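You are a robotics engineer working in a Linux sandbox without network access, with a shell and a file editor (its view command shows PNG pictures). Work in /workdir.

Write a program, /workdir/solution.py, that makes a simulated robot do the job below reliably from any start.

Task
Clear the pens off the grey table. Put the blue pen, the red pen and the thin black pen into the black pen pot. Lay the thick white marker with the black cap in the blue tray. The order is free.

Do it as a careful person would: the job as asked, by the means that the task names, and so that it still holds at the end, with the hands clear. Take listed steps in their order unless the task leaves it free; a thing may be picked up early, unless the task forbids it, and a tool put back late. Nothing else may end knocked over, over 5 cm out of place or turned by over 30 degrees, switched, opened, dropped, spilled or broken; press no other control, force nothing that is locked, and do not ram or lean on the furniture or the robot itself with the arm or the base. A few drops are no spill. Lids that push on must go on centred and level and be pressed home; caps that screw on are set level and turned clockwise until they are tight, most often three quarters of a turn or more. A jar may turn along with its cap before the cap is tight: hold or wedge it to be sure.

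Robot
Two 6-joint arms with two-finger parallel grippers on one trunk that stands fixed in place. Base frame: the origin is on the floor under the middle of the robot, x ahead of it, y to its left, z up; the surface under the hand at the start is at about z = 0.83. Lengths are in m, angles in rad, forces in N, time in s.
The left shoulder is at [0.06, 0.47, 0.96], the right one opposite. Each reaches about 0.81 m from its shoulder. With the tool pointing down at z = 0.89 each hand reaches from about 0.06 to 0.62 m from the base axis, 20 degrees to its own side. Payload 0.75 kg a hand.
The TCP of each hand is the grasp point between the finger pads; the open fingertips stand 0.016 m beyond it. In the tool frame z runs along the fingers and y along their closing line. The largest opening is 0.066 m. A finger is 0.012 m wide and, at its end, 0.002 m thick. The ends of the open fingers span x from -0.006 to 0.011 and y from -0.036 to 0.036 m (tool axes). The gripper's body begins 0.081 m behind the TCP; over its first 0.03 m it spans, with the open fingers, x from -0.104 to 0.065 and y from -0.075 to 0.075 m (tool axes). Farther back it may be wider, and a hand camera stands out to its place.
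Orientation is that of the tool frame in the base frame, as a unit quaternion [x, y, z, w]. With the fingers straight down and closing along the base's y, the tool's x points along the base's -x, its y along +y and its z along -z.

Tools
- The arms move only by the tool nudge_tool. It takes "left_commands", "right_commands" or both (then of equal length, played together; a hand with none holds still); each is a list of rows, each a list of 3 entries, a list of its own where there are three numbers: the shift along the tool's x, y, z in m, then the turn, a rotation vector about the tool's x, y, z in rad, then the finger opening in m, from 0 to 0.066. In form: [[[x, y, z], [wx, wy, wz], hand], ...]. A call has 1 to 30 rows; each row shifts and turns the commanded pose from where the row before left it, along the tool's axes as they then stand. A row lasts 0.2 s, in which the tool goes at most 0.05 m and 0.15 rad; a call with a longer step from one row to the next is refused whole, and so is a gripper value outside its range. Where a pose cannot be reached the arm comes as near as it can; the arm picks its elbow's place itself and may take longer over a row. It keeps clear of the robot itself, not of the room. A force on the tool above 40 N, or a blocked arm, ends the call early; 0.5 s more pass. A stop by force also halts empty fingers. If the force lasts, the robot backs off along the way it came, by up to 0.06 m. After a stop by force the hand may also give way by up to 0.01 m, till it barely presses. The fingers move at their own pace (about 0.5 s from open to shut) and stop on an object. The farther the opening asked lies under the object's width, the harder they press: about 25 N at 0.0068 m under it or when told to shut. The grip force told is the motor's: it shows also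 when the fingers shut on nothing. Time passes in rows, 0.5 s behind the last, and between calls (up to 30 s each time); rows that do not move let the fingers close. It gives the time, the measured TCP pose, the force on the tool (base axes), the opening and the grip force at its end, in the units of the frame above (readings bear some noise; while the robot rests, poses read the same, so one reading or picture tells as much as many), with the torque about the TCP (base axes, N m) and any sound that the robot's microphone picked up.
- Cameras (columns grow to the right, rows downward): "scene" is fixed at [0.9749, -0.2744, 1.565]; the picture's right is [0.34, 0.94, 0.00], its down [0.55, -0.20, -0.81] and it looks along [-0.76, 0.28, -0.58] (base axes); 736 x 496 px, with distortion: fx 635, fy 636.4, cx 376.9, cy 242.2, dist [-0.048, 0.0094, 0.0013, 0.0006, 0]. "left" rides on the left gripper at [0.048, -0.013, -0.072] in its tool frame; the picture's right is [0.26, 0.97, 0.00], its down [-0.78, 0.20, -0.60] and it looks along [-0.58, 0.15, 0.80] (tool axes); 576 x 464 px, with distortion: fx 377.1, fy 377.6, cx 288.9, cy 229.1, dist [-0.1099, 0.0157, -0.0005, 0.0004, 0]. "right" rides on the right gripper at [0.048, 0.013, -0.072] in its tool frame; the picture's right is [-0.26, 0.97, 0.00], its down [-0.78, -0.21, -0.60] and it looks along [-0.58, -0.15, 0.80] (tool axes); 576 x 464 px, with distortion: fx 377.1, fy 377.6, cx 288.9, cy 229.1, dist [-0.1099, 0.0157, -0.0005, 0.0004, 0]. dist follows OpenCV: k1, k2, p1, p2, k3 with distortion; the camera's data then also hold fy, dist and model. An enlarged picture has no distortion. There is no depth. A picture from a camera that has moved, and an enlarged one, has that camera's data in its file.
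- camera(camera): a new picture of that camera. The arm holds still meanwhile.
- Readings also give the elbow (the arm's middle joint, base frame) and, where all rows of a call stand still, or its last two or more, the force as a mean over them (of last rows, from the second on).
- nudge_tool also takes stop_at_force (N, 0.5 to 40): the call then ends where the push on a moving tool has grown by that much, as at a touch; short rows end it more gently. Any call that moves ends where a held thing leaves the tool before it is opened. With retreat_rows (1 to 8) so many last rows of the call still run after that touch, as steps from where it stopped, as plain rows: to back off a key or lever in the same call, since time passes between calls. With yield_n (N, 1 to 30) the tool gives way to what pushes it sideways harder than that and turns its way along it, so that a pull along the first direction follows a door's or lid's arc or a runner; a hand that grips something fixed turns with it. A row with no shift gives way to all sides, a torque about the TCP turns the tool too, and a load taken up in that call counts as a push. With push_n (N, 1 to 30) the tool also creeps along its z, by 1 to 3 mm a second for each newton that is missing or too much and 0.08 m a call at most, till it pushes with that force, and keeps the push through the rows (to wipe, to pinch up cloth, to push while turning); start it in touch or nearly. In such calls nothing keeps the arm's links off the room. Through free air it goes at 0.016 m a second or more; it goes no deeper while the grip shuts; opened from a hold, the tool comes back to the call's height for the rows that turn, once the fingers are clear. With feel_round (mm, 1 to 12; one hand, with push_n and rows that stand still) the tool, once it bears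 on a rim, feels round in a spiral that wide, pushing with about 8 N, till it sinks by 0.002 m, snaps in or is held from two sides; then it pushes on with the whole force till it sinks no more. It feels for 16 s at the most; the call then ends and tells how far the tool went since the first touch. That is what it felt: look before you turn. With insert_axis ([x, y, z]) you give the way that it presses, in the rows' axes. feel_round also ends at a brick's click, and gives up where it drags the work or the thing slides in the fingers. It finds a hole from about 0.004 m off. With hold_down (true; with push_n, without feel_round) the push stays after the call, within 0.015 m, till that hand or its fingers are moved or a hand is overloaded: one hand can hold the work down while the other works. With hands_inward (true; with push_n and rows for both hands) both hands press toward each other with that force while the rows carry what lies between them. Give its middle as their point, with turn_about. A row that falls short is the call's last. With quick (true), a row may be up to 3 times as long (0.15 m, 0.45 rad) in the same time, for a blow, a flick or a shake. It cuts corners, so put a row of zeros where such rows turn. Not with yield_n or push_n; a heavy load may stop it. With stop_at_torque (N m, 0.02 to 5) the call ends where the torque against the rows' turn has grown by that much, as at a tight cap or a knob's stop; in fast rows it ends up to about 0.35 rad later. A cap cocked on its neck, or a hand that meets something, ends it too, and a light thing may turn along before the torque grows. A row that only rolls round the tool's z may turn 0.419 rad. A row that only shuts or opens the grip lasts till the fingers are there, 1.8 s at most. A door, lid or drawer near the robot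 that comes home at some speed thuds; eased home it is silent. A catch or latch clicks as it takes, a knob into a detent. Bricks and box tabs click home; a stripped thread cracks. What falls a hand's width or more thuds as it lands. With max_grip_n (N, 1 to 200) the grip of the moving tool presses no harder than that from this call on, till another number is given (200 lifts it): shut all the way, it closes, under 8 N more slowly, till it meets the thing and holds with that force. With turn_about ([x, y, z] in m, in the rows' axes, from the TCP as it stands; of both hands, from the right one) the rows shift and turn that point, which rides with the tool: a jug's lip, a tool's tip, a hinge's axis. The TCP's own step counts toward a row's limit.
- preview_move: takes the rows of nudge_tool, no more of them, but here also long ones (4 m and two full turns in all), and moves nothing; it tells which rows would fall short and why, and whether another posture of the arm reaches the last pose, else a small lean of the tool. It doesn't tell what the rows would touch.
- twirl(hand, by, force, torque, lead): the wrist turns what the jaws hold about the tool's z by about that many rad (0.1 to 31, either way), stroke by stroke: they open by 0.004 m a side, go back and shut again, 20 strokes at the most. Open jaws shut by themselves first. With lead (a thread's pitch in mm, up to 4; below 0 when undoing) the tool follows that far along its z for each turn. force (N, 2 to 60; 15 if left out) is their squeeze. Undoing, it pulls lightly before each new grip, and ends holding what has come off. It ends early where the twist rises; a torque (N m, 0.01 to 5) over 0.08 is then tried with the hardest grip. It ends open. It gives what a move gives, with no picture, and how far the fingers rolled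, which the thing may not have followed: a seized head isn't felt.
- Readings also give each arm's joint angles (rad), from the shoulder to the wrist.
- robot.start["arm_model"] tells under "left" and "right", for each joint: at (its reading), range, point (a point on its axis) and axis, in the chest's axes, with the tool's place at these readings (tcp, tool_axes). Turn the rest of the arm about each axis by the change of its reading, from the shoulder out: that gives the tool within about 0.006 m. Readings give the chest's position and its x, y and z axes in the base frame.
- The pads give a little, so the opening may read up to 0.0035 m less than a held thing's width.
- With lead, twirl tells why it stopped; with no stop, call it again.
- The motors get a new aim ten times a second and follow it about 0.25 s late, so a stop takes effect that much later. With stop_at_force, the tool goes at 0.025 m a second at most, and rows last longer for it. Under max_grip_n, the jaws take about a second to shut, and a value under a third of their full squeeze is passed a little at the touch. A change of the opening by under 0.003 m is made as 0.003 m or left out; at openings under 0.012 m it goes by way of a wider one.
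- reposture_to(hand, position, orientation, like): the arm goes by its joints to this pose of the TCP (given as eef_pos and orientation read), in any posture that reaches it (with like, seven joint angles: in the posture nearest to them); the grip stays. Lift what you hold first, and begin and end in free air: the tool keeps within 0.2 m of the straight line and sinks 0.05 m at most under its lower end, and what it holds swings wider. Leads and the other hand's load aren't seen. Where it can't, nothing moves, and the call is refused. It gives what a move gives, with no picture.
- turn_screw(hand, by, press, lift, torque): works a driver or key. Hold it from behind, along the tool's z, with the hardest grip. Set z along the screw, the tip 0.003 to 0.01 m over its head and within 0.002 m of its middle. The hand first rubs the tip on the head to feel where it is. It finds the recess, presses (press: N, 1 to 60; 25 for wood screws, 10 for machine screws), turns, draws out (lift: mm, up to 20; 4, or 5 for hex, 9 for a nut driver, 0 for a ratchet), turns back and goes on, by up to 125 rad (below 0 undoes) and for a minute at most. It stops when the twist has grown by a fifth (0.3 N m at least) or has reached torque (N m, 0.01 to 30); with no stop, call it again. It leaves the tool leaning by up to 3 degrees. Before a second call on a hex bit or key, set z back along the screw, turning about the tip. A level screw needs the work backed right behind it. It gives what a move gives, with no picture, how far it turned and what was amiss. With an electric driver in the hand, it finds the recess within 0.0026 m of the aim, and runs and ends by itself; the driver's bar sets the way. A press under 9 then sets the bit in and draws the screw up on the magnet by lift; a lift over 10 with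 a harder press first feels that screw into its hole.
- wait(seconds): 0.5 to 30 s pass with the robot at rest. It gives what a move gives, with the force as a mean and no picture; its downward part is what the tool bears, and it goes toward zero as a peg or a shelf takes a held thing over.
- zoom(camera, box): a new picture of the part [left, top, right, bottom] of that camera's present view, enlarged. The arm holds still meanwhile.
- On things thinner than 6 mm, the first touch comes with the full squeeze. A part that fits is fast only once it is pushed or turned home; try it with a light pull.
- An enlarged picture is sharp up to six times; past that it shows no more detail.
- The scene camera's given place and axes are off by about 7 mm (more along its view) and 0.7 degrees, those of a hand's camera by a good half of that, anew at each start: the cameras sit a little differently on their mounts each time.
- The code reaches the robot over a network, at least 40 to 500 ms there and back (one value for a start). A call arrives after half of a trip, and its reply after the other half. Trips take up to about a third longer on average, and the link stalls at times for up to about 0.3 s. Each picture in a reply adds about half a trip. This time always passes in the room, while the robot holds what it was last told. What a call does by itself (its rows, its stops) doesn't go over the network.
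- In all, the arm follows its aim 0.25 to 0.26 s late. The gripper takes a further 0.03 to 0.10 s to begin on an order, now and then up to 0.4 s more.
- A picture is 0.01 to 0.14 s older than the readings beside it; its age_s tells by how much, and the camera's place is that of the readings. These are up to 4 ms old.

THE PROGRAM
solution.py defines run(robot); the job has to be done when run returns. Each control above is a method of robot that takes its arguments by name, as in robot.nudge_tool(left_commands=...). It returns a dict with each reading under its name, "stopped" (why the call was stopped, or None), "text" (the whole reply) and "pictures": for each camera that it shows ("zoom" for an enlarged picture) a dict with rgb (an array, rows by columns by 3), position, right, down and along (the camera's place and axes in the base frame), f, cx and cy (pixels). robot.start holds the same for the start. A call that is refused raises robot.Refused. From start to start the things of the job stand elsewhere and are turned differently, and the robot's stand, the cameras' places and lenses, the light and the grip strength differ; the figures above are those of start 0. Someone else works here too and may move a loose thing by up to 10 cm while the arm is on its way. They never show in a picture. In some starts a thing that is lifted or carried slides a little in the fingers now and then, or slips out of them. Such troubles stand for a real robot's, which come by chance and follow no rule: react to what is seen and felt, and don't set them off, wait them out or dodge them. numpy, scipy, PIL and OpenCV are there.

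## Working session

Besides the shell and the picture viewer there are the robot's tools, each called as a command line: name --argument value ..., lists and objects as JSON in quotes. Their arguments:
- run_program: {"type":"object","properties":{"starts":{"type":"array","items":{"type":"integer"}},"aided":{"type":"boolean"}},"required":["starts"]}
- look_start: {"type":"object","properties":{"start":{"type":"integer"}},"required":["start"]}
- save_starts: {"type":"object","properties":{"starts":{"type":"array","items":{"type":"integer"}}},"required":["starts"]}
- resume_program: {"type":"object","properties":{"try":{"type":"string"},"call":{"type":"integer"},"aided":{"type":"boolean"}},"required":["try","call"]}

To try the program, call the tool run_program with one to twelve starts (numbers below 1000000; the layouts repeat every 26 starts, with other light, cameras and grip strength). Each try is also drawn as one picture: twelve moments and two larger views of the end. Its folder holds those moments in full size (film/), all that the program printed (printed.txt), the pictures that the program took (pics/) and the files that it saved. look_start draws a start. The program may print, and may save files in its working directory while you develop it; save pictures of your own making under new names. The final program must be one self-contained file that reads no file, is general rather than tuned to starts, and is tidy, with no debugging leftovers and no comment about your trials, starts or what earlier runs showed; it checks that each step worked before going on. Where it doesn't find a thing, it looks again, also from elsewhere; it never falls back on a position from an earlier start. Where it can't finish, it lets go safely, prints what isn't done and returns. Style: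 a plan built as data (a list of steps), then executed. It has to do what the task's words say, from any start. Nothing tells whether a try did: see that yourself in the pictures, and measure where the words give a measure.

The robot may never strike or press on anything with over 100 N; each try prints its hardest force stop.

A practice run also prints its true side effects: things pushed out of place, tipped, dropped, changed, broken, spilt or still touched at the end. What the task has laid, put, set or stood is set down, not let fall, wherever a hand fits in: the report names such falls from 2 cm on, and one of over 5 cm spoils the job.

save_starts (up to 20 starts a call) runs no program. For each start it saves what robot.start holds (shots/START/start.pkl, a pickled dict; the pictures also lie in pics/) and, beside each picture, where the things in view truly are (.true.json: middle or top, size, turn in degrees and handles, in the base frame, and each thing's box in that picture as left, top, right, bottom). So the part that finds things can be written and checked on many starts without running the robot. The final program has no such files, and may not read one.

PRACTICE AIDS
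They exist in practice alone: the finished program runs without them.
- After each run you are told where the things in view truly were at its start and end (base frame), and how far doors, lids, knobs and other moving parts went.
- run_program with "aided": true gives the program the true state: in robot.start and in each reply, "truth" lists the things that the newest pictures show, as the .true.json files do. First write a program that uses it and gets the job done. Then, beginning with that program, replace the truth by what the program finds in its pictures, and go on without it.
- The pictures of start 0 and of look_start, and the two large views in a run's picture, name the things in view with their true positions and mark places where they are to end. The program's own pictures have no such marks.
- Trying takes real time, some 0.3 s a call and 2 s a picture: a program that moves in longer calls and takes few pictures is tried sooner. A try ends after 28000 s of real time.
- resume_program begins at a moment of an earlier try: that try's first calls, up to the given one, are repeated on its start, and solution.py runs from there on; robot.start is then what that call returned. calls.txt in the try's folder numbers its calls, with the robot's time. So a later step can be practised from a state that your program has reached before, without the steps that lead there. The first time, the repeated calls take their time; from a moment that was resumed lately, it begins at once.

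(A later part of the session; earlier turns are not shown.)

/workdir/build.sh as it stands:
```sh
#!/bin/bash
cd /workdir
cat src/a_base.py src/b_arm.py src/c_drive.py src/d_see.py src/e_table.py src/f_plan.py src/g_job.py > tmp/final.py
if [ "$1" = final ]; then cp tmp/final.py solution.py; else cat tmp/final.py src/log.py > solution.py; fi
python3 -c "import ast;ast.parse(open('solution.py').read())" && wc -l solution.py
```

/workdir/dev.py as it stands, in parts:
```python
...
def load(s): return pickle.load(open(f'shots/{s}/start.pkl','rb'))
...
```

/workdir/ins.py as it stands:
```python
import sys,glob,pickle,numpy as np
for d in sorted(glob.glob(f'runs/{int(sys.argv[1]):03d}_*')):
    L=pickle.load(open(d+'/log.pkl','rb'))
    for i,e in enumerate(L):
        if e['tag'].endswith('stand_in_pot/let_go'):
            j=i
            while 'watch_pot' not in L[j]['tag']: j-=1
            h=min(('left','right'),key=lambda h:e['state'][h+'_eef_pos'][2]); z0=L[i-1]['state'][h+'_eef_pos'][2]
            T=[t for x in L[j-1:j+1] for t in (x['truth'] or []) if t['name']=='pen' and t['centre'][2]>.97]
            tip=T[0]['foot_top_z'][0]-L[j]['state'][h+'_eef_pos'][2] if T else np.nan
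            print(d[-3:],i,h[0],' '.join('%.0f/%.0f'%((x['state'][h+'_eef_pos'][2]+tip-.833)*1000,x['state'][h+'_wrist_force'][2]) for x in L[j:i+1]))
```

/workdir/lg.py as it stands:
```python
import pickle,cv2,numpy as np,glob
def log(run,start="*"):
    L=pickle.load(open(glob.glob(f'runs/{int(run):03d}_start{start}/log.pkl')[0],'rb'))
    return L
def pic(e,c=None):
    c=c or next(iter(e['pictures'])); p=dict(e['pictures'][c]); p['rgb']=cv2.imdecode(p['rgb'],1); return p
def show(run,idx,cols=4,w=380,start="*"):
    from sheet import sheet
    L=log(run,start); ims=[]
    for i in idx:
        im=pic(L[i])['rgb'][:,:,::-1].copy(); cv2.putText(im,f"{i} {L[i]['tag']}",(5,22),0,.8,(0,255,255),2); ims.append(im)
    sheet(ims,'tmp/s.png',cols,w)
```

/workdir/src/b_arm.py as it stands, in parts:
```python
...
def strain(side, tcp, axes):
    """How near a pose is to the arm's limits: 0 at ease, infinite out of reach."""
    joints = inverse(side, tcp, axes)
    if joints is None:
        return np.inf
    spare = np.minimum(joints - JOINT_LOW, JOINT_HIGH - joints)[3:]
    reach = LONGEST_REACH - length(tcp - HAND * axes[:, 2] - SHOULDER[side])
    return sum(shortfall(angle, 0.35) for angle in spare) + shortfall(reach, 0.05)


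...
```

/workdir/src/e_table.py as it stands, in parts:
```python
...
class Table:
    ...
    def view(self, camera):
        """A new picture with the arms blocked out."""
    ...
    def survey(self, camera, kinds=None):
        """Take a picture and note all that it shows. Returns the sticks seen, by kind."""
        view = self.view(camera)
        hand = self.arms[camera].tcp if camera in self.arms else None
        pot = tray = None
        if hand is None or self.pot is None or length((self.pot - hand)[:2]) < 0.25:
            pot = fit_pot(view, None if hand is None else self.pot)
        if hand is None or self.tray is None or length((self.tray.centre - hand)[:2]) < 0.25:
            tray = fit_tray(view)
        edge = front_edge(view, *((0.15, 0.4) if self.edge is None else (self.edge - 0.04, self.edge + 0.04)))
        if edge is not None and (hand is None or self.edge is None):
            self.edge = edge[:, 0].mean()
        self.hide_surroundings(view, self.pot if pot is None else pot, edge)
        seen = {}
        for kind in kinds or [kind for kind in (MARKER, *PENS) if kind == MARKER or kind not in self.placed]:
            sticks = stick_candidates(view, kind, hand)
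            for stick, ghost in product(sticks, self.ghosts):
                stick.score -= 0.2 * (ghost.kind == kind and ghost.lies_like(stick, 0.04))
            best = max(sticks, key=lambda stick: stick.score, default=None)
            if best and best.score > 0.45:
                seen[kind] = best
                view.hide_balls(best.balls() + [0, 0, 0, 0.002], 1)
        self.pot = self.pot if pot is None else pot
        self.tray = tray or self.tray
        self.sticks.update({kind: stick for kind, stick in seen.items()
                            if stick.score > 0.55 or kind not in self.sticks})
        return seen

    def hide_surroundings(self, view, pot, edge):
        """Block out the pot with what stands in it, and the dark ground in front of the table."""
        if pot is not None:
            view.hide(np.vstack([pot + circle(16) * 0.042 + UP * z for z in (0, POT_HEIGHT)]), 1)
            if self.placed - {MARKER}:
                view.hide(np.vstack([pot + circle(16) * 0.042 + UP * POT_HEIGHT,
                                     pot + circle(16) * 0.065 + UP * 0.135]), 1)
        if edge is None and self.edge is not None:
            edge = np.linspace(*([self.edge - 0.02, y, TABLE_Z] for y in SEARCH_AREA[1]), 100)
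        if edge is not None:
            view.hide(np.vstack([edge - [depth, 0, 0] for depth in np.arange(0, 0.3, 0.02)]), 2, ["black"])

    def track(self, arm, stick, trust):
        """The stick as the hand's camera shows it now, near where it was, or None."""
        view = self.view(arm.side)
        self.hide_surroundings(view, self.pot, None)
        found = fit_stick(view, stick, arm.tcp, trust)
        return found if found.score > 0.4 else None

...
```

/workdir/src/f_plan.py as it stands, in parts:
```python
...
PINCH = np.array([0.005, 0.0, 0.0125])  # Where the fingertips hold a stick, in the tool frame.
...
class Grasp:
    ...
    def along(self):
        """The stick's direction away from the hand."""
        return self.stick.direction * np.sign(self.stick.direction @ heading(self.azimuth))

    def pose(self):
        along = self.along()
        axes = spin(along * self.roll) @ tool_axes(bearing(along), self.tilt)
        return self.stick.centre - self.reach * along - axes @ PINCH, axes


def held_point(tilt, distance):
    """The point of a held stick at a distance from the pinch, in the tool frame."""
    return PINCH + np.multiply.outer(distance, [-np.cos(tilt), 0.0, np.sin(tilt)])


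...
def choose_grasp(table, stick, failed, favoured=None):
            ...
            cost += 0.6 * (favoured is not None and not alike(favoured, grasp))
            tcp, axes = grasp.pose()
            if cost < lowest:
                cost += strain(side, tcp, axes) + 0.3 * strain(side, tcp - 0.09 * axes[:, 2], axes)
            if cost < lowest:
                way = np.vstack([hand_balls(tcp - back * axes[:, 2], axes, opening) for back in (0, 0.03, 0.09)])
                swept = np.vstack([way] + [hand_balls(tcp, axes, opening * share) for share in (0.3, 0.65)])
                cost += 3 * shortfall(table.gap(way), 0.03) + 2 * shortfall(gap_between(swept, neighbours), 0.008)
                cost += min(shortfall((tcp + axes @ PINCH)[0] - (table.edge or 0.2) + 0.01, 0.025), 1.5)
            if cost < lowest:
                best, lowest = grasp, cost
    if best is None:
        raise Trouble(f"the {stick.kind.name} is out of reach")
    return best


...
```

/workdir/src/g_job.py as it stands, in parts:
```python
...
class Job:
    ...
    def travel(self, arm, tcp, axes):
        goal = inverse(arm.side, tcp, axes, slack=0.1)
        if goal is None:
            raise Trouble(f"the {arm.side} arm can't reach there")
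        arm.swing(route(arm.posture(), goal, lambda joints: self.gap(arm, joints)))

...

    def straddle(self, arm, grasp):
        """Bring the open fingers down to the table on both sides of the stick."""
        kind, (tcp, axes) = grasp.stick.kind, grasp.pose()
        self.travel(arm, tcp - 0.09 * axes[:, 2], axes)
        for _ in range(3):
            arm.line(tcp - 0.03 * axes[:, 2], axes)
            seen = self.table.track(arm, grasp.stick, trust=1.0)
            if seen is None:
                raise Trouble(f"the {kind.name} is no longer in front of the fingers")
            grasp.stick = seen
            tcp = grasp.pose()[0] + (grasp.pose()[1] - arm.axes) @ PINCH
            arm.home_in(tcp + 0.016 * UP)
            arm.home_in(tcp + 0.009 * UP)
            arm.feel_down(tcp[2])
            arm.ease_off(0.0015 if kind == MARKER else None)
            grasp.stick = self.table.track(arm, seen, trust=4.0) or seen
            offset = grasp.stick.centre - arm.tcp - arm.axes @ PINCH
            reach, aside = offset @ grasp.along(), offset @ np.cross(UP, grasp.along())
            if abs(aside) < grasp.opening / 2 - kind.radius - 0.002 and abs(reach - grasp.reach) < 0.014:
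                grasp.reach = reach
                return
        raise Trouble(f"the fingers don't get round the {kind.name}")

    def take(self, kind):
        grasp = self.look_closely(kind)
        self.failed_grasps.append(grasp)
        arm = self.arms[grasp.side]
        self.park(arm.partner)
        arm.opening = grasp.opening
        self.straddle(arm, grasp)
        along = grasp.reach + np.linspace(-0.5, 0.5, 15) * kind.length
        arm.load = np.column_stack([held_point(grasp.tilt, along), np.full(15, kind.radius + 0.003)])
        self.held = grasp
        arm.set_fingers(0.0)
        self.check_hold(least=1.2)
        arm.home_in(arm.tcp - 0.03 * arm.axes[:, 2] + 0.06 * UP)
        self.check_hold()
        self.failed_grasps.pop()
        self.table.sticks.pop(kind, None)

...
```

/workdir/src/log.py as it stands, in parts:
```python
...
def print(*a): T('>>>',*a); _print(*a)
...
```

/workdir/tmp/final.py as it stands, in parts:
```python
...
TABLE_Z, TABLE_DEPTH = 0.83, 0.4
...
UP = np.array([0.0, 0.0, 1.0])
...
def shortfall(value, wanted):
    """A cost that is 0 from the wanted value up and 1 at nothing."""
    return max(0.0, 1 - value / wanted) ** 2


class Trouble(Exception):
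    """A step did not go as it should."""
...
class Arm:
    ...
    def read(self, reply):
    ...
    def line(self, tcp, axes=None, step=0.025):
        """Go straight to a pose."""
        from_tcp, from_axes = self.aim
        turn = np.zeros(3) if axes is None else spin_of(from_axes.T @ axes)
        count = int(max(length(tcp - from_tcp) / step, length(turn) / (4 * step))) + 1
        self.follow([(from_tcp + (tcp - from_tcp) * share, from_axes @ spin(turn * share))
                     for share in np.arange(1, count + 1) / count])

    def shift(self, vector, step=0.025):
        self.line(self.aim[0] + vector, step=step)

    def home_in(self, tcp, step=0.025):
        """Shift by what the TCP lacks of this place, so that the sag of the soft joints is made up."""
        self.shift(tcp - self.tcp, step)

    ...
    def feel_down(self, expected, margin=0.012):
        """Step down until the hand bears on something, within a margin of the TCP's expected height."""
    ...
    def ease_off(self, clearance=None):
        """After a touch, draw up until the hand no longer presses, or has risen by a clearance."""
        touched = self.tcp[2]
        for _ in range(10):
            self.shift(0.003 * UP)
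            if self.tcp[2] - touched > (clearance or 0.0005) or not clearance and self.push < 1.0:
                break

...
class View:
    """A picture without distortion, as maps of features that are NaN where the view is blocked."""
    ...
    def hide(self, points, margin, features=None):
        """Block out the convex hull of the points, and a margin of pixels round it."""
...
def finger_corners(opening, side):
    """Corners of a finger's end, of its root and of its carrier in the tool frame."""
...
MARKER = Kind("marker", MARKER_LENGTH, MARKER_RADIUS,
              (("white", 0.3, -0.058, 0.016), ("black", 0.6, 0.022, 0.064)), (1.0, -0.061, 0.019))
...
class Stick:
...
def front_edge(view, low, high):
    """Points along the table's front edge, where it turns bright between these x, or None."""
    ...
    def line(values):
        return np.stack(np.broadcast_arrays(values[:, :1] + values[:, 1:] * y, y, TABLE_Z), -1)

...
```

```bash
cd /workdir; cat > tl.py <<'EOF'
# timeline of a slice of a log: tl.py RUN START from to
import sys,numpy as np
from lg import log
L=log(sys.argv[1],sys.argv[2]); a,b=int(sys.argv[3]),int(sys.argv[4])
mm=lambda x:np.round(np.array(x)*1000).astype(int).tolist()
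for i in range(a,min(b+1,len(L))):
    e=L[i]; s=e['state']; h=sys.argv[5] if len(sys.argv)>5 else min(('left','right'),key=lambda h:s[h+'_eef_pos'][2])
    t=''
    if e['pictures'] and e['truth']: t=' '.join('%s%s%.0f'%(x['name'][:5],mm(x['centre']),x.get('turned_deg',x.get('yaw_deg',0)) or 0) for x in e['truth'] if x['name'] in('pen','pen pot','marker pen') and 'centre' in x)
    print(i,'%.1f'%s['time_s'],e['name'][:5],e['kw'].get('camera',''),'/'.join(e['tag'].split('/')[-2:]),h[0],mm(s[h+'_eef_pos']),'w%.1f'%(s[h+'_width']*1000),'F',[round(f) for f in s[h+'_wrist_force']],t)
EOF
for s in 7 8 11; do echo == $s; grep -B7 -A4 -E ">>> Could" runs/010_start$s/trace.txt | cut -c1-170; done; python3 -c "
from lg import log
L=log(10,7); print([e['truth'][0] for e in L if e['truth']][0])"
```

```text
== 7
[165 226.1] calibrate [-9, -13, 0]
[165 226.1] choose_grasp left az 47 tilt 35 roll 0 reach 43 open 40
[168 230.4] track blac [359, 403, 834] 46 0.76 moved [-3, 3, 0] reach 61 aside 8 below 31
[174 236.0] feel_down dz -0.6 lag 9.2 F [-6.1, -3.7, 21.1]
[178 238.6] track blac [360, 404, 835] 48 0.75 moved [1, 1, 1] reach 44 aside -2 below -1
[179 240.0] set_fingers 0 -> 10.4 F [1.7, -1.8, 0.6]
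[180 242.0]      text: stopped in row 4 (left hand): the held thing left the tool; the commanded pose is now the measured one
[180 242.0] >>> Could not put the black pen into the pen pot: the left arm was halted: stopped in row 4 (left hand): the held thing left the tool; the commanded pose is n
[180 242.0] let_go at [313, 363, 926] [-1.7, 3.1, -0.6] pot [335, 151, 833]
[181 243.1] set_fingers 40 -> 40.0 F [-2.9, 3.2, 0.3]
[181 243.1] >>> While clearing the hands: the black pen is not between the fingers.
[184 247.4] survey scene | mark [498, -222, 839] 12 0.93 | blac [341, 392, 835] -136 0.90 | pot [335, 152, 833] tray [495, -210] edge 241
--
[187 258.9] calibrate [4, -12, 0]
[187 258.9] choose_grasp left az 227 tilt 35 roll 0 reach 43 open 40
[190 263.6] track blac [353, 394, 837] 47 0.86 moved [-1, 1, 0] reach 64 aside -3 below 30
[198 271.1] feel_down dz 0.7 lag 6.6 F [2.4, 2.3, 13.7]
[202 273.7] track blac [353, 395, 838] 46 0.81 moved [-1, 1, 1] reach 41 aside -2 below 1
[203 275.3] set_fingers 0 -> 8.3 F [-2.0, 0.2, -0.2]
[204 277.3]      text: stopped in row 4 (left hand): the held thing left the tool; the commanded pose is now the measured one
[204 277.3] >>> Could not put the black pen into the pen pot: the left arm was halted: stopped in row 4 (left hand): the held thing left the tool; the commanded pose is n
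[204 277.3] let_go at [393, 437, 924] [-1.2, 0.0, 0.0] pot [348, 153, 833]
[205 278.4] set_fingers 40 -> 40.0 F [0.7, 0.5, 1.0]
[205 278.4] >>> While clearing the hands: the black pen is not between the fingers.
[208 284.6] survey scene | mark [512, -220, 839] 12 0.92 | blac [350, 401, 835] -136 0.89 | pot [348, 153, 834] tray [508, -208] edge 254
== 8
[113 168.3] track red  [513, -55, 837] 160 0.90 moved [-4, -2, -1] reach 55 aside -1 below 32
[120 175.0] feel_down dz 2.6 lag 10.8 F [9.0, -16.9, 14.6]
[124 177.6] track red  [513, -55, 837] 160 0.88 moved [-1, 0, 0] reach 39 aside 0 below 3
[125 179.2] set_fingers 0 -> 8.5 F [0.7, -2.6, 3.1]
[127 182.9]      text: stopped in row 5 (left hand): the held thing left the tool; the commanded pose is now the measured one
[127 182.9] let_go at [441, -25, 955] [11.1, -18.7, 5.8] pot [332, 78, 828]
[128 184.0] set_fingers 40 -> 40.0 F [-7.9, 12.5, -4.9]
[128 184.0] >>> Could not put the red pen into the pen pot: the red pen is not between the fingers.
[131 190.1] survey scene | mark [389, -346, 839] 1 0.89 | red  [473, -25, 835] 156 0.84 | blac [452, 321, 835] -14 0.84 | pot [333, 77, 832] tray [400, -356] edge 260
[131 190.1] choose_grasp left az -14 tilt 15 roll 0 reach 43 open 40
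[133 200.9] survey left | blac [439, 333, 846] -18 0.73 | pot [333, 77, 832] tray [400, -356] edge 260
[133 200.9] calibrate [-3, 6, 0]
== 11
[173 232.8] choose_grasp left az 275 tilt 35 roll 0 reach 43 open 40
[176 237.1] track blue [270, 261, 836] 94 0.82 moved [-1, -1, 4] reach 61 aside -4 below 28
[183 243.2] feel_down dz -2.9 lag 9.0 F [-5.3, 7.0, 22.1]
[186 244.9] track blue [271, 260, 836] 94 0.78 moved [1, -1, 0] reach 43 aside 4 below -2
[187 250.8] set_fingers 0 -> 25.4 F [-1.5, -0.6, 5.4]
[187 250.8] let_go at [261, 306, 848] [-1.5, -0.6, 5.4] pot [305, 8, 826]
[188 251.8] set_fingers 40 -> 40.2 F [-1.5, 0.1, 3.7]
[188 251.8] >>> Could not put the blue pen into the pen pot: the blue pen is not between the fingers.
[191 258.8] survey scene | mark [327, -339, 839] 78 0.89 | blue [269, 262, 835] 93 0.61 | pot [304, 8, 824] tray [324, -335] edge 244
[192 258.8] survey scene | mark [327, -339, 839] 78 0.89 | blue [269, 262, 835] 92 0.61 | pot [304, 8, 824] tray [325, -335] edge 245
[192 258.8] choose_grasp left az 92 tilt 25 roll 0 reach 43 open 40
[194 268.9] survey left | blue [270, 263, 839] 95 0.78 | pot [304, 8, 824] tray [325, -335] edge 245
{'name': 'pen', 'centre': [0.47, 0.277, 0.835], 'size': [0.142, 0.012, 0.01], 'yaw': -79.0, 'tilt': 0, 'foot_top_z': [0.83, 0.84]}
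```

```bash
cd /workdir && sed -i "s/x.get('turned_deg',x.get('yaw_deg',0))/x.get('yaw',0)/" tl.py; python3 tl.py 10 11 176 189; python3 tl.py 10 8 112 131; python3 tl.py 10 7 168 184 left; python3 -c "
from lg import *
L=log(10,11); print(L[187]['text']); show(10,[176,186],2,576,11)"
```

```text
176 237.1 camer left straddle/track l [269, 325, 878] w39.8 F [1, 1, 8] pen[272, 262, 835]93 pen p[315, 3, 878]150 pen[319, -5, 893]163 pen[335, 10, 900]16 marke[343, -350, 843]79
177 238.2 nudge  take/straddle l [268, 306, 865] w39.8 F [2, 2, 7] 
178 239.0 nudge  take/straddle l [266, 305, 859] w39.8 F [0, 0, 7] 
179 239.9 nudge  straddle/feel_down l [266, 306, 856] w39.8 F [2, 2, 7] 
180 240.7 nudge  straddle/feel_down l [265, 306, 853] w39.8 F [2, 2, 8] 
181 241.5 nudge  straddle/feel_down l [264, 306, 850] w39.8 F [3, 1, 8] 
182 242.4 nudge  straddle/feel_down l [264, 306, 848] w39.8 F [0, 3, 12] 
183 243.2 nudge  straddle/feel_down l [264, 306, 847] w39.0 F [-5, 7, 22] 
184 244.0 nudge  straddle/ease_off l [264, 306, 847] w39.8 F [-5, 3, 10] 
185 244.9 nudge  straddle/ease_off l [263, 306, 847] w40.6 F [2, -4, -2] 
186 244.9 camer left straddle/track l [263, 306, 847] w40.6 F [2, -4, -2] pen[272, 262, 835]93 pen p[315, 3, 878]150 pen[319, -5, 893]163 pen[335, 10, 900]16 marke[343, -350, 843]79
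187 250.8 nudge  pot_pen/take l [261, 306, 848] w25.4 F [-2, -1, 5] 
188 251.8 nudge  check_hold/let_go l [261, 306, 848] w40.2 F [-2, 0, 4] 
189 254.5 nudge  recover/clear_hands l [357, 286, 1060] w40.6 F [2, -3, -7] 
112 168.3 nudge  take/straddle l [461, -34, 880] w39.8 F [-17, 23, 0] 
113 168.3 camer left straddle/track l [461, -34, 880] w39.8 F [-17, 23, 0] pen[329, 76, 892]126 pen p[327, 83, 878]-108 pen[440, 330, 835]165 pen[509, -46, 835]161 marke[378, -341, 843]1
114 169.7 nudge  take/straddle l [473, -41, 864] w39.8 F [-19, 27, -2] 
115 170.5 nudge  take/straddle l [474, -42, 862] w39.8 F [2, -4, 6] 
116 171.4 nudge  straddle/feel_down l [474, -42, 859] w39.8 F [2, -3, 7] 
117 172.3 nudge  straddle/feel_down l [475, -42, 854] w39.8 F [5, -8, 5] 
118 173.2 nudge  straddle/feel_down l [474, -41, 851] w40.0 F [0, -3, 7] 
119 174.1 nudge  straddle/feel_down l [475, -42, 851] w40.0 F [4, -10, 11] 
120 175.0 nudge  straddle/feel_down l [475, -42, 851] w40.3 F [9, -17, 15] 
121 175.9 nudge  straddle/ease_off l [475, -42, 851] w40.3 F [-5, 4, 8] 
122 176.7 nudge  straddle/ease_off l [475, -42, 851] w40.0 F [-12, 14, 3] 
123 177.6 nudge  straddle/ease_off l [475, -42, 851] w39.8 F [-17, 23, 0] 
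124 177.6 camer left straddle/track l [475, -42, 851] w39.8 F [-17, 23, 0] pen[329, 76, 892]126 pen p[327, 83, 878]-108 pen[440, 330, 835]165 pen[509, -46, 835]161 marke[378, -341, 843]1
125 179.2 nudge  pot_pen/take l [475, -41, 851] w8.5 F [1, -3, 3] 
126 180.7 nudge  pot_pen/take l [463, -34, 909] w8.5 F [1, 1, -9] 
127 182.9 nudge  stand_in_pot/travel l [441, -25, 955] w0.0 F [11, -19, 6] 
128 184.0 nudge  check_hold/let_go l [441, -25, 956] w40.0 F [-8, 12, -5] 
129 185.2 nudge  recover/clear_hands l [436, -18, 1006] w40.0 F [17, -29, 6] 
130 190.1 nudge  park/travel r [281, -496, 1116] w65.5 F [0, -2, 0] 
131 190.1 camer scene search/survey r [281, -496, 1116] w65.5 F [0, -2, 0] pen[329, 76, 892]126 pen p[327, 83, 878]-108 pen[440, 330, 835]165 pen[465, -18, 834]154 marke[378, -341, 843]1
168 230.4 camer left straddle/track l [321, 351, 879] w40.0 F [2, -3, 7] pen[348, 149, 893]164 pen p[344, 158, 878]72 pen[370, 401, 835]44 pen[352, 162, 892]169 marke[506, -209, 843]12
169 231.6 nudge  take/straddle l [329, 368, 864] w40.0 F [1, -3, 7] 
170 232.5 nudge  take/straddle l [327, 371, 856] w40.0 F [2, -4, 7] 
171 233.4 nudge  straddle/feel_down l [327, 371, 853] w40.0 F [2, -4, 8] 
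172 234.2 nudge  straddle/feel_down l [328, 370, 849] w40.0 F [1, -2, 7] 
173 235.1 nudge  straddle/feel_down l [328, 370, 847] w39.8 F [0, -3, 10] 
174 236.0 nudge  straddle/feel_down l [328, 370, 847] w40.9 F [-6, -4, 21] 
175 236.8 nudge  straddle/ease_off l [328, 370, 847] w40.8 F [-3, -3, 14] 
176 237.7 nudge  straddle/ease_off l [328, 370, 847] w40.8 F [2, -2, 1] 
177 238.6 nudge  straddle/ease_off l [327, 371, 847] w40.8 F [3, -4, -5] 
178 238.6 camer left straddle/track l [327, 371, 847] w40.8 F [3, -4, -5] pen[348, 149, 893]164 pen p[344, 158, 878]72 pen[370, 401, 835]44 pen[352, 162, 892]169 marke[506, -209, 843]12
179 240.0 nudge  pot_pen/take l [326, 372, 847] w10.4 F [2, -2, 1] 
180 242.0 nudge  pot_pen/take l [313, 363, 926] w0.0 F [-2, 3, -1] 
181 243.1 nudge  check_hold/let_go l [313, 363, 926] w40.0 F [-3, 3, 0] 
182 244.6 nudge  recover/clear_hands l [344, 329, 1000] w40.0 F [1, 0, -10] 
183 247.4 nudge  park/travel l [281, 494, 1113] w40.0 F [1, -1, -11] 
184 247.4 camer scene review/survey l [281, 494, 1113] w40.0 F [1, -1, -11] pen[348, 149, 893]164 pen p[344, 158, 878]72 pen[352, 399, 836]43 pen[352, 162, 892]169 marke[506, -209, 843]12
time_s: 250.8
left_eef_pos: [0.2609, 0.3057, 0.8477]
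left_orientation: [0.652, 0.692, -0.208, 0.23]
left_wrist_force: [-1.5, -0.6, 5.4]
left_mean force: [-1.43, -0.01, 4.67]
left_wrist_torque: [-0.01, -0.46, 0.12]
left_width: 0.0254
left_grasp_force: 26.0
left_joint angles: [0.241, -0.072, 0.0, 2.655, 1.121, 0.67, -2.218]
left_elbow: [0.0971, 0.4609, 1.263]
right_eef_pos: [0.2808, -0.4947, 1.1169]
right_orientation: [-0.001, 1.0, 0.01, -0.004]
right_wrist_force: [5.5, -0.7, 2.2]
right_mean force: [4.97, -0.32, 1.03]
right_wrist_torque: [-0.08, -0.06, 0.0]
right_width: 0.0261
right_grasp_force: 0.0
right_joint angles: [-0.127, -0.426, 0.0, 1.799, 0.017, 1.78, -0.126]
right_elbow: [-0.009, -0.4609, 1.2582]
left joints allow a turn about the tool's z of: [0.873, -5.236]
chest position: [-0.0004, -0.0001, 0.9598]
chest axes: [[1.0, 0.0, 0.0002], [0.0, 1.0, 0.0001], [-0.0002, -0.0001, 1.0]]
```

View /workdir/tmp/s.png

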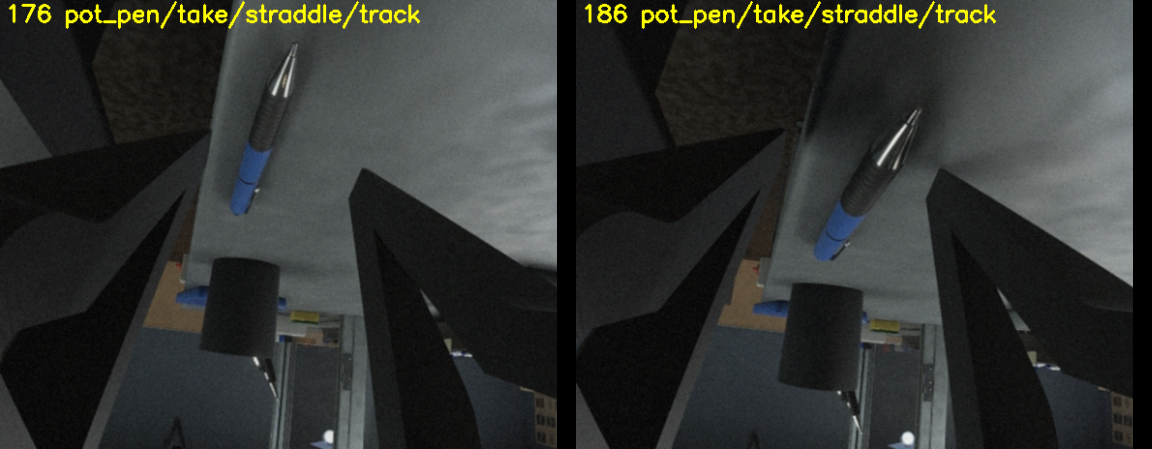

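```bash
cd /workdir && python3 - <<'EOF'
import glob,pickle,numpy as np
rows=[]
for f in sorted(glob.glob('runs/009*/log.pkl')+glob.glob('runs/010*/log.pkl')):
    for i,e in enumerate(pickle.load(open(f,'rb'))):
        if e['name']!='nudge_tool' or any(t in e['tag'] for t in('feel','ease')): continue
        for h in('left','right'):
            j=e['state'][h+'_joint angles']; F=np.linalg.norm(e['state'][h+'_wrist_force'])
            rows.append((F,j[3],j[5],f[5:-8],i,h,e['tag'][-25:],j))
for lo,hi in [(0,.4),(.4,.5),(.5,.6),(.6,.7),(.7,.9),(.9,3)]:
    v=[r[0] for r in rows if lo<=abs(r[2])<hi]; print('bend',lo,hi,len(v),np.round(np.percentile(v,[50,90,100]),1) if v else '')
for lo,hi in [(0,.3),(.3,.5),(.5,.7),(.7,.9),(.9,1.2),(1.2,3)]:
    v=[r[0] for r in rows if lo<=abs(r[1])<hi]; print('elbow',lo,hi,len(v),np.round(np.percentile(v,[50,90,100]),1) if v else '')
for r in sorted(rows,reverse=True)[:12]: print(round(r[0]),r[3:])
EOF
```

```text
bend 0 0.4 0 
bend 0.4 0.5 2 [2.9 3.1 3.2]
bend 0.5 0.6 27 [ 7.4 12.6 14.3]
bend 0.6 0.7 80 [ 7.1 12.6 22.4]
bend 0.7 0.9 177 [ 7.8 18.3 27.7]
bend 0.9 3 1628 [ 6.9 16.1 33.9]
elbow 0 0.3 0 
elbow 0.3 0.5 0 
elbow 0.5 0.7 10 [19.  33.  33.9]
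elbow 0.7 0.9 31 [11.  26.  32.5]
elbow 0.9 1.2 396 [ 8.4 21.7 28.9]
elbow 1.2 3 1477 [ 6.8 14.3 27.7]
34 ('010_start8', 129, 'left', 'recover/clear_hands', [1.037, 0.744, 0.0, 0.698, -0.396, 1.347, 0.192])
33 ('010_start8', 114, 'left', 'pot_pen/take/straddle', [0.967, 1.026, 0.0, 0.607, -0.272, 1.164, 0.688])
33 ('009_start3', 54, 'right', '_pen/take/straddle/travel', [0.545, 0.874, 0.0, 0.614, 0.22, 1.808, -2.185])
33 ('010_start7', 109, 'left', 'osely/point_camera/travel', [0.806, 0.789, 0.0, 0.717, -0.021, 1.477, 0.106])
32 ('009_start3', 177, 'left', 'liver/stand_in_pot/travel', [1.121, 0.494, 0.0, 0.812, -0.63, 1.1, -2.36])
31 ('010_start8', 52, 'left', '_pen/take/straddle/travel', [0.562, 0.859, 0.0, 0.66, 0.119, 1.85, -2.653])
29 ('010_start8', 53, 'left', 'pot_pen/take/straddle', [0.569, 0.846, 0.0, 0.942, 0.12, 1.62, -2.667])
28 ('009_start4', 178, 'left', '_pen/deliver/stand_in_pot', [1.312, 0.529, 0.0, 1.054, -0.744, 0.929, -2.19])
28 ('010_start8', 112, 'left', 'pot_pen/take/straddle', [0.977, 0.942, 0.0, 0.717, -0.279, 1.148, 0.705])
28 ('010_start8', 55, 'left', 'pot_pen/take/straddle', [0.588, 0.817, 0.0, 0.986, 0.122, 1.602, -2.658])
28 ('009_start3', 182, 'left', '_pen/deliver/stand_in_pot', [1.122, 0.492, 0.0, 1.087, -0.737, 0.913, -2.178])
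28 ('010_start7', 114, 'left', 'pot_pen/take/straddle', [0.78, 0.787, 0.0, 1.058, -0.068, 0.873, 0.15])
```

```bash
cd /workdir && cat > eg.py <<'EOF'
import sys,glob,pickle,numpy as np,cv2
sys.path.insert(0,'tmp'); import final as F
from lg import pic
for f in sorted(glob.glob('runs/009*/log.pkl')+glob.glob('runs/010*/log.pkl')):
    L=pickle.load(open(f,'rb')); out=[]
    for i,e in enumerate(L):
        if e['tag'].endswith('look_closely/survey'):
            c=e['kw']['camera']; v=F.View(pic(e)); t=e['table']; s=e['state']
            tcp=np.array(s[c+'_eef_pos']); ax=F.Rotation.from_quat(s[c+'_orientation']).as_matrix()
            for side in(1,-1): v.hide(tcp+F.finger_corners(s[c+'_width'],side)@ax.T,6)
            ed=F.front_edge(v,t['edge']-.04,t['edge']+.04)
            # nearest true stick to the optical axis
            g=v.origin+v.axes[:,2]*(0.83-v.origin[2])/v.axes[2,2]
            T=min([x for x in e['truth'] if x['name'] in('pen','marker pen') and x['centre'][2]<.85],key=lambda x:np.linalg.norm(np.array(x['centre'])-g))
            S=min(t['sticks'].values(),key=lambda q:np.linalg.norm(q[0]-T['centre']))
            out.append('scene %.0f hand %s (stick x %.0f err %.0f)'%(t['edge']*1e3,None if ed is None else '%.0f'%(1e3*np.interp(S[0][1],ed[:,1],ed[:,0])),T['centre'][0]*1e3,(S[0][0]-T['centre'][0])*1e3))
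    print(f[5:-8],' | '.join(out))
EOF
python3 eg.py
```

```text
009_start1 scene 208 hand 198 (stick x 223 err 7) | scene 208 hand None (stick x 375 err 5) | scene 209 hand None (stick x 421 err -3) | scene 203 hand None (stick x 347 err -8) | scene 193 hand 205 (stick x 274 err 5)
009_start2 scene 213 hand 192 (stick x 269 err -4) | scene 194 hand 177 (stick x 342 err -13) | scene 200 hand None (stick x 496 err -2) | scene 187 hand 186 (stick x 323 err -12)
009_start3 scene 216 hand 179 (stick x 293 err -7) | scene 194 hand 147 (stick x 454 err -8) | scene 194 hand 200 (stick x 311 err 5) | scene 205 hand 200 (stick x 295 err 2)
009_start4 scene 215 hand 203 (stick x 223 err 6) | scene 208 hand 208 (stick x 424 err 5) | scene 204 hand None (stick x 377 err -16) | scene 190 hand 220 (stick x 381 err 6)
010_start11 scene 279 hand None (stick x 298 err -2) | scene 254 hand None (stick x 377 err 2) | scene 251 hand None (stick x 507 err 4) | scene 259 hand 252 (stick x 272 err -1) | scene 245 hand 249 (stick x 272 err -2)
010_start5 scene 242 hand 250 (stick x 459 err -2) | scene 243 hand 252 (stick x 380 err 3) | scene 248 hand 246 (stick x 321 err -0) | scene 254 hand 260 (stick x 303 err 11) | scene 252 hand 259 (stick x 303 err 9)
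010_start6 scene 311 hand 306 (stick x 368 err 9) | scene 310 hand 303 (stick x 335 err 8) | scene 307 hand None (stick x 562 err 1) | scene 301 hand None (stick x 448 err 3)
010_start7 scene 250 hand 241 (stick x 296 err -4) | scene 246 hand None (stick x 470 err 5) | scene 249 hand None (stick x 536 err 0) | scene 245 hand 237 (stick x 370 err -8) | scene 241 hand 248 (stick x 352 err 2) | scene 254 hand 238 (stick x 348 err -9)
010_start8 scene 248 hand 248 (stick x 303 err 1) | scene 251 hand 276 (stick x 427 err 7) | scene 258 hand None (stick x 509 err 8) | scene 260 hand None (stick x 440 err -1) | scene 247 hand None (stick x 465 err 2)
010_start9 scene 203 hand 190 (stick x 395 err -5) | scene 191 hand 207 (stick x 269 err 12) | scene 207 hand None (stick x 383 err -1) | scene 188 hand None (stick x 395 err 3)
```

```bash
cd /workdir && python3 - <<'EOF'
def sub(path, old, new, count=1):
    s=open(path).read()
    assert s.count(old)>=1, (path, old)
    open(path,'w').write(s.replace(old,new,count))
sub('src/b_arm.py',"+ shortfall(reach, 0.05)\n","+ shortfall(reach, 0.05) + 2 * shortfall(reach, 0.018)\n")
sub('src/e_table.py','''        edge = front_edge(view, *((0.15, 0.4) if self.edge is None else (self.edge - 0.04, self.edge + 0.04)))
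        if edge is not None and (hand is None or self.edge is None):
            self.edge = edge[:, 0].mean()
        self.hide_surroundings(view, self.pot if pot is None else pot, edge)
''','''        self.hide_surroundings(view, self.pot if pot is None else pot, self.find_edge(view, hand))
''')
sub('src/e_table.py','''    def hide_surroundings(''','''    def find_edge(self, view, hand):
        """Note the table's front edge: from the scene camera, or from a hand's that looks at a place near it."""
        focus = view.origin + view.axes[:, 2] * (TABLE_Z - view.origin[2]) / view.axes[2, 2]
        if self.edge is None:
            edge = front_edge(view, 0.15, 0.4)
        elif hand is None or focus[0] < self.edge + 0.12:
            edge = front_edge(view, self.edge - 0.04, self.edge + 0.04)
        else:
            return None
        if edge is not None:
            self.edge = np.interp(0.0 if hand is None else focus[1], edge[:, 1], edge[:, 0])
        return edge

    def hide_surroundings(''')
sub('src/f_plan.py','''        return self.stick.centre - self.reach * along - axes @ PINCH, axes
''','''        return self.stick.centre - self.reach * along - axes @ PINCH, axes

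    def room_to_edge(self, table):
        """How far both open fingertips stand inside the table's front edge."""
        tcp, axes = self.pose()
        return (tcp + axes @ PINCH)[0] - abs(axes[0, 1]) * self.opening / 2 - (table.edge or 0.2)
''')
sub('src/f_plan.py','''                cost += min(shortfall((tcp + axes @ PINCH)[0] - (table.edge or 0.2) + 0.01, 0.025), 1.5)
''','''                cost += min(shortfall(grasp.room_to_edge(table) + 0.008, 0.016), 1.5)
''')
s=open('src/g_job.py').read()
a=s.index('    def straddle('); b=s.index('    def take(')
s=s[:a]+'''    def straddle(self, arm, grasp):
        """Bring the open fingers down to the table on both sides of the stick."""
        kind, (tcp, axes) = grasp.stick.kind, grasp.pose()
        self.travel(arm, tcp - 0.09 * axes[:, 2], axes)
        arm.line(tcp - 0.03 * axes[:, 2])
        seen = self.table.track(arm, grasp.stick, trust=1.0)
        if seen is None:
            raise Trouble(f"the {kind.name} is no longer in front of the fingers")
        grasp.stick = seen
        for _ in range(3):
            tcp, axes = grasp.pose()
            tcp = tcp + (axes - arm.axes) @ PINCH
            arm.home_in(tcp + 0.016 * UP)
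            arm.home_in(tcp + 0.009 * UP)
            arm.feel_down(tcp[2])
            arm.ease_off(0.0015 if kind == MARKER or grasp.room_to_edge(self.table) < 0.004 else None)
            grasp.stick = self.table.track(arm, grasp.stick, trust=4.0) or grasp.stick
            offset = grasp.stick.centre - arm.tcp - arm.axes @ PINCH
            reach, aside = offset @ grasp.along(), offset @ np.cross(UP, grasp.along())
            if abs(aside) < grasp.opening / 2 - kind.radius - 0.002 and abs(reach - grasp.reach) < 0.014:
                grasp.reach = reach
                return
            arm.shift(0.03 * UP)
        raise Trouble(f"the fingers don't get round the {kind.name}")

'''+s[b:]
open('src/g_job.py','w').write(s)
EOF
./build.sh; python3 ins.py 10 | cut -c1-220
```

```text
1392 solution.py
t11 100 l 133/5 148/-7 127/6 98/6 89/6 74/6 57/7 42/6 28/6 14/6 10/6 8/5 6/6 3/6 0/8 0/7 -0/10 -0/10 -1/12 -1/14 -1/12 -1/8 -1/6 -1/6 -1/2 -1/1 -1/1 -1/1 -1/1
t11 163 r 143/6 144/-7 132/4 111/5 97/6 81/6 62/6 45/6 34/6 19/6 16/6 14/7 10/6 8/6 5/6 2/6 0/7 0/9 -0/10 -0/11 -0/8 -0/5 -0/4 -0/3 -0/0 -0/0 -0/0 -0/-1
t11 243 l 137/4 151/-5 130/6 103/7 86/6 72/6 58/7 43/7 27/6 16/6 14/6 11/5 8/5 4/5 2/5 0/6 0/8 -0/11 -0/7 -0/5 -0/1 0/1 0/1 0/1 -3/1
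rt5 98 r 150/6 142/4 128/6 100/5 86/5 70/6 52/5 39/5 27/5 13/5 7/5 7/5 5/5 2/5 2/7 1/8 1/9 2/10 1/8 1/6 1/5 1/3 1/1 1/0 1/0 1/0 1/2
rt5 157 l 126/5 130/-6 128/6 96/6 80/6 66/5 52/6 35/5 21/5 9/6 6/6 3/6 1/8 1/9 1/10 0/11 0/12 0/8 0/5 0/4 0/2 0/1 0/-2 0/-2 0/-2 0/-2
rt5 223 l 122/4 113/2 104/2 93/4 76/5 54/5 40/6 23/6 9/6 0/8 0/10 -1/12 -1/11 -1/14 -1/10 -1/9 -1/6 -1/3 -2/2 -2/-1 -2/-1 -2/-1 -4/1
rt6 93 l 111/5 112/5 105/4 85/3 76/4 58/3 48/5 28/5 10/6 -1/7 -1/8 -1/9 -2/11 -2/11 -2/7 -2/4 -2/4 -2/3 -2/1 -2/1 -2/1 -2/1
rt6 155 r 149/7 166/-11 127/6 98/8 85/7 69/7 55/7 39/7 25/6 13/7 11/7 7/6 4/7 3/6 2/8 2/10 2/11 2/13 1/8 1/5 1/6 1/4 1/2 1/-0 1/-0 1/-0 1/1
rt6 214 l 144/4 139/-4 124/6 101/4 87/5 70/5 56/5 40/5 27/5 14/4 11/4 8/4 5/4 2/5 -1/4 -2/6 -2/8 -3/9 -3/10 -3/8 -3/7 -3/4 -3/2 -3/2 -3/0 -3/0 -3/0 -5/-1
rt7 101 l 141/6 142/5 118/5 105/7 84/6 66/8 51/7 37/6 22/7 10/7 7/7 4/7 2/6 0/9 -0/12 -0/6 -0/2 -0/-1 -0/-1 -0/-1 -2/-1
rt7 156 l 148/5 144/3 122/5 99/6 80/7 66/7 51/6 36/8 22/6 8/7 5/7 2/6 0/7 -0/11 -0/5 -0/0 -0/0 -0/0 -3/2
rt7 255 l 141/8 132/4 109/3 100/6 77/6 61/7 46/7 30/7 17/8 4/6 2/8 2/11 2/12 1/14 1/10 1/7 1/4 1/0 1/0 1/0 -1/0
rt8 101 l 137/4 136/-4 109/6 86/5 69/6 56/6 40/6 25/5 11/6 0/4 -3/7 -3/8 -3/10 -3/12 -3/10 -3/6 -3/4 -3/2 -3/-0 -3/-0 -3/-0 -5/-1
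rt8 179 l 125/5 120/-3 114/6 89/6 74/5 60/5 44/6 28/5 16/5 3/5 -0/5 -3/5 -3/7 -3/9 -3/12 -3/10 -3/5 -3/3 -3/2 -3/-1 -3/-1 -3/-1 -5/0
rt8 237 r 146/1 147/-6 140/4 108/5 86/6 71/7 55/5 41/6 25/5 16/6 12/4 7/5 5/4 1/5 0/6 0/8 0/8 0/11 0/8 -0/5 0/3 0/3 0/1 0/1 0/1 -1/1
rt9 94 l 143/6 132/5 126/4 108/3 97/4 85/7 61/6 46/6 32/7 20/6 16/6 13/4 11/6 8/7 5/6 1/6 -1/6 -1/10 -2/11 -2/12 -2/8 -2/5 -2/3 -2/0 -2/0 -2/0 -3/2
rt9 147 l 128/4 131/-6 127/6 96/6 80/7 64/6 50/7 34/6 21/7 9/6 5/6 3/6 -1/6 -1/10 -2/11 -2/6 -2/3 -2/1 -2/-2 -2/-2 -2/-2 -2/-0
rt9 205 l 136/4 136/-3 113/3 98/5 83/6 61/6 46/6 31/6 17/6 5/6 1/6 -0/8 -0/10 -1/10 -1/14 -1/12 -1/6 -1/2 -1/1 -1/-1 -1/-1 -1/-1 -2/1
```

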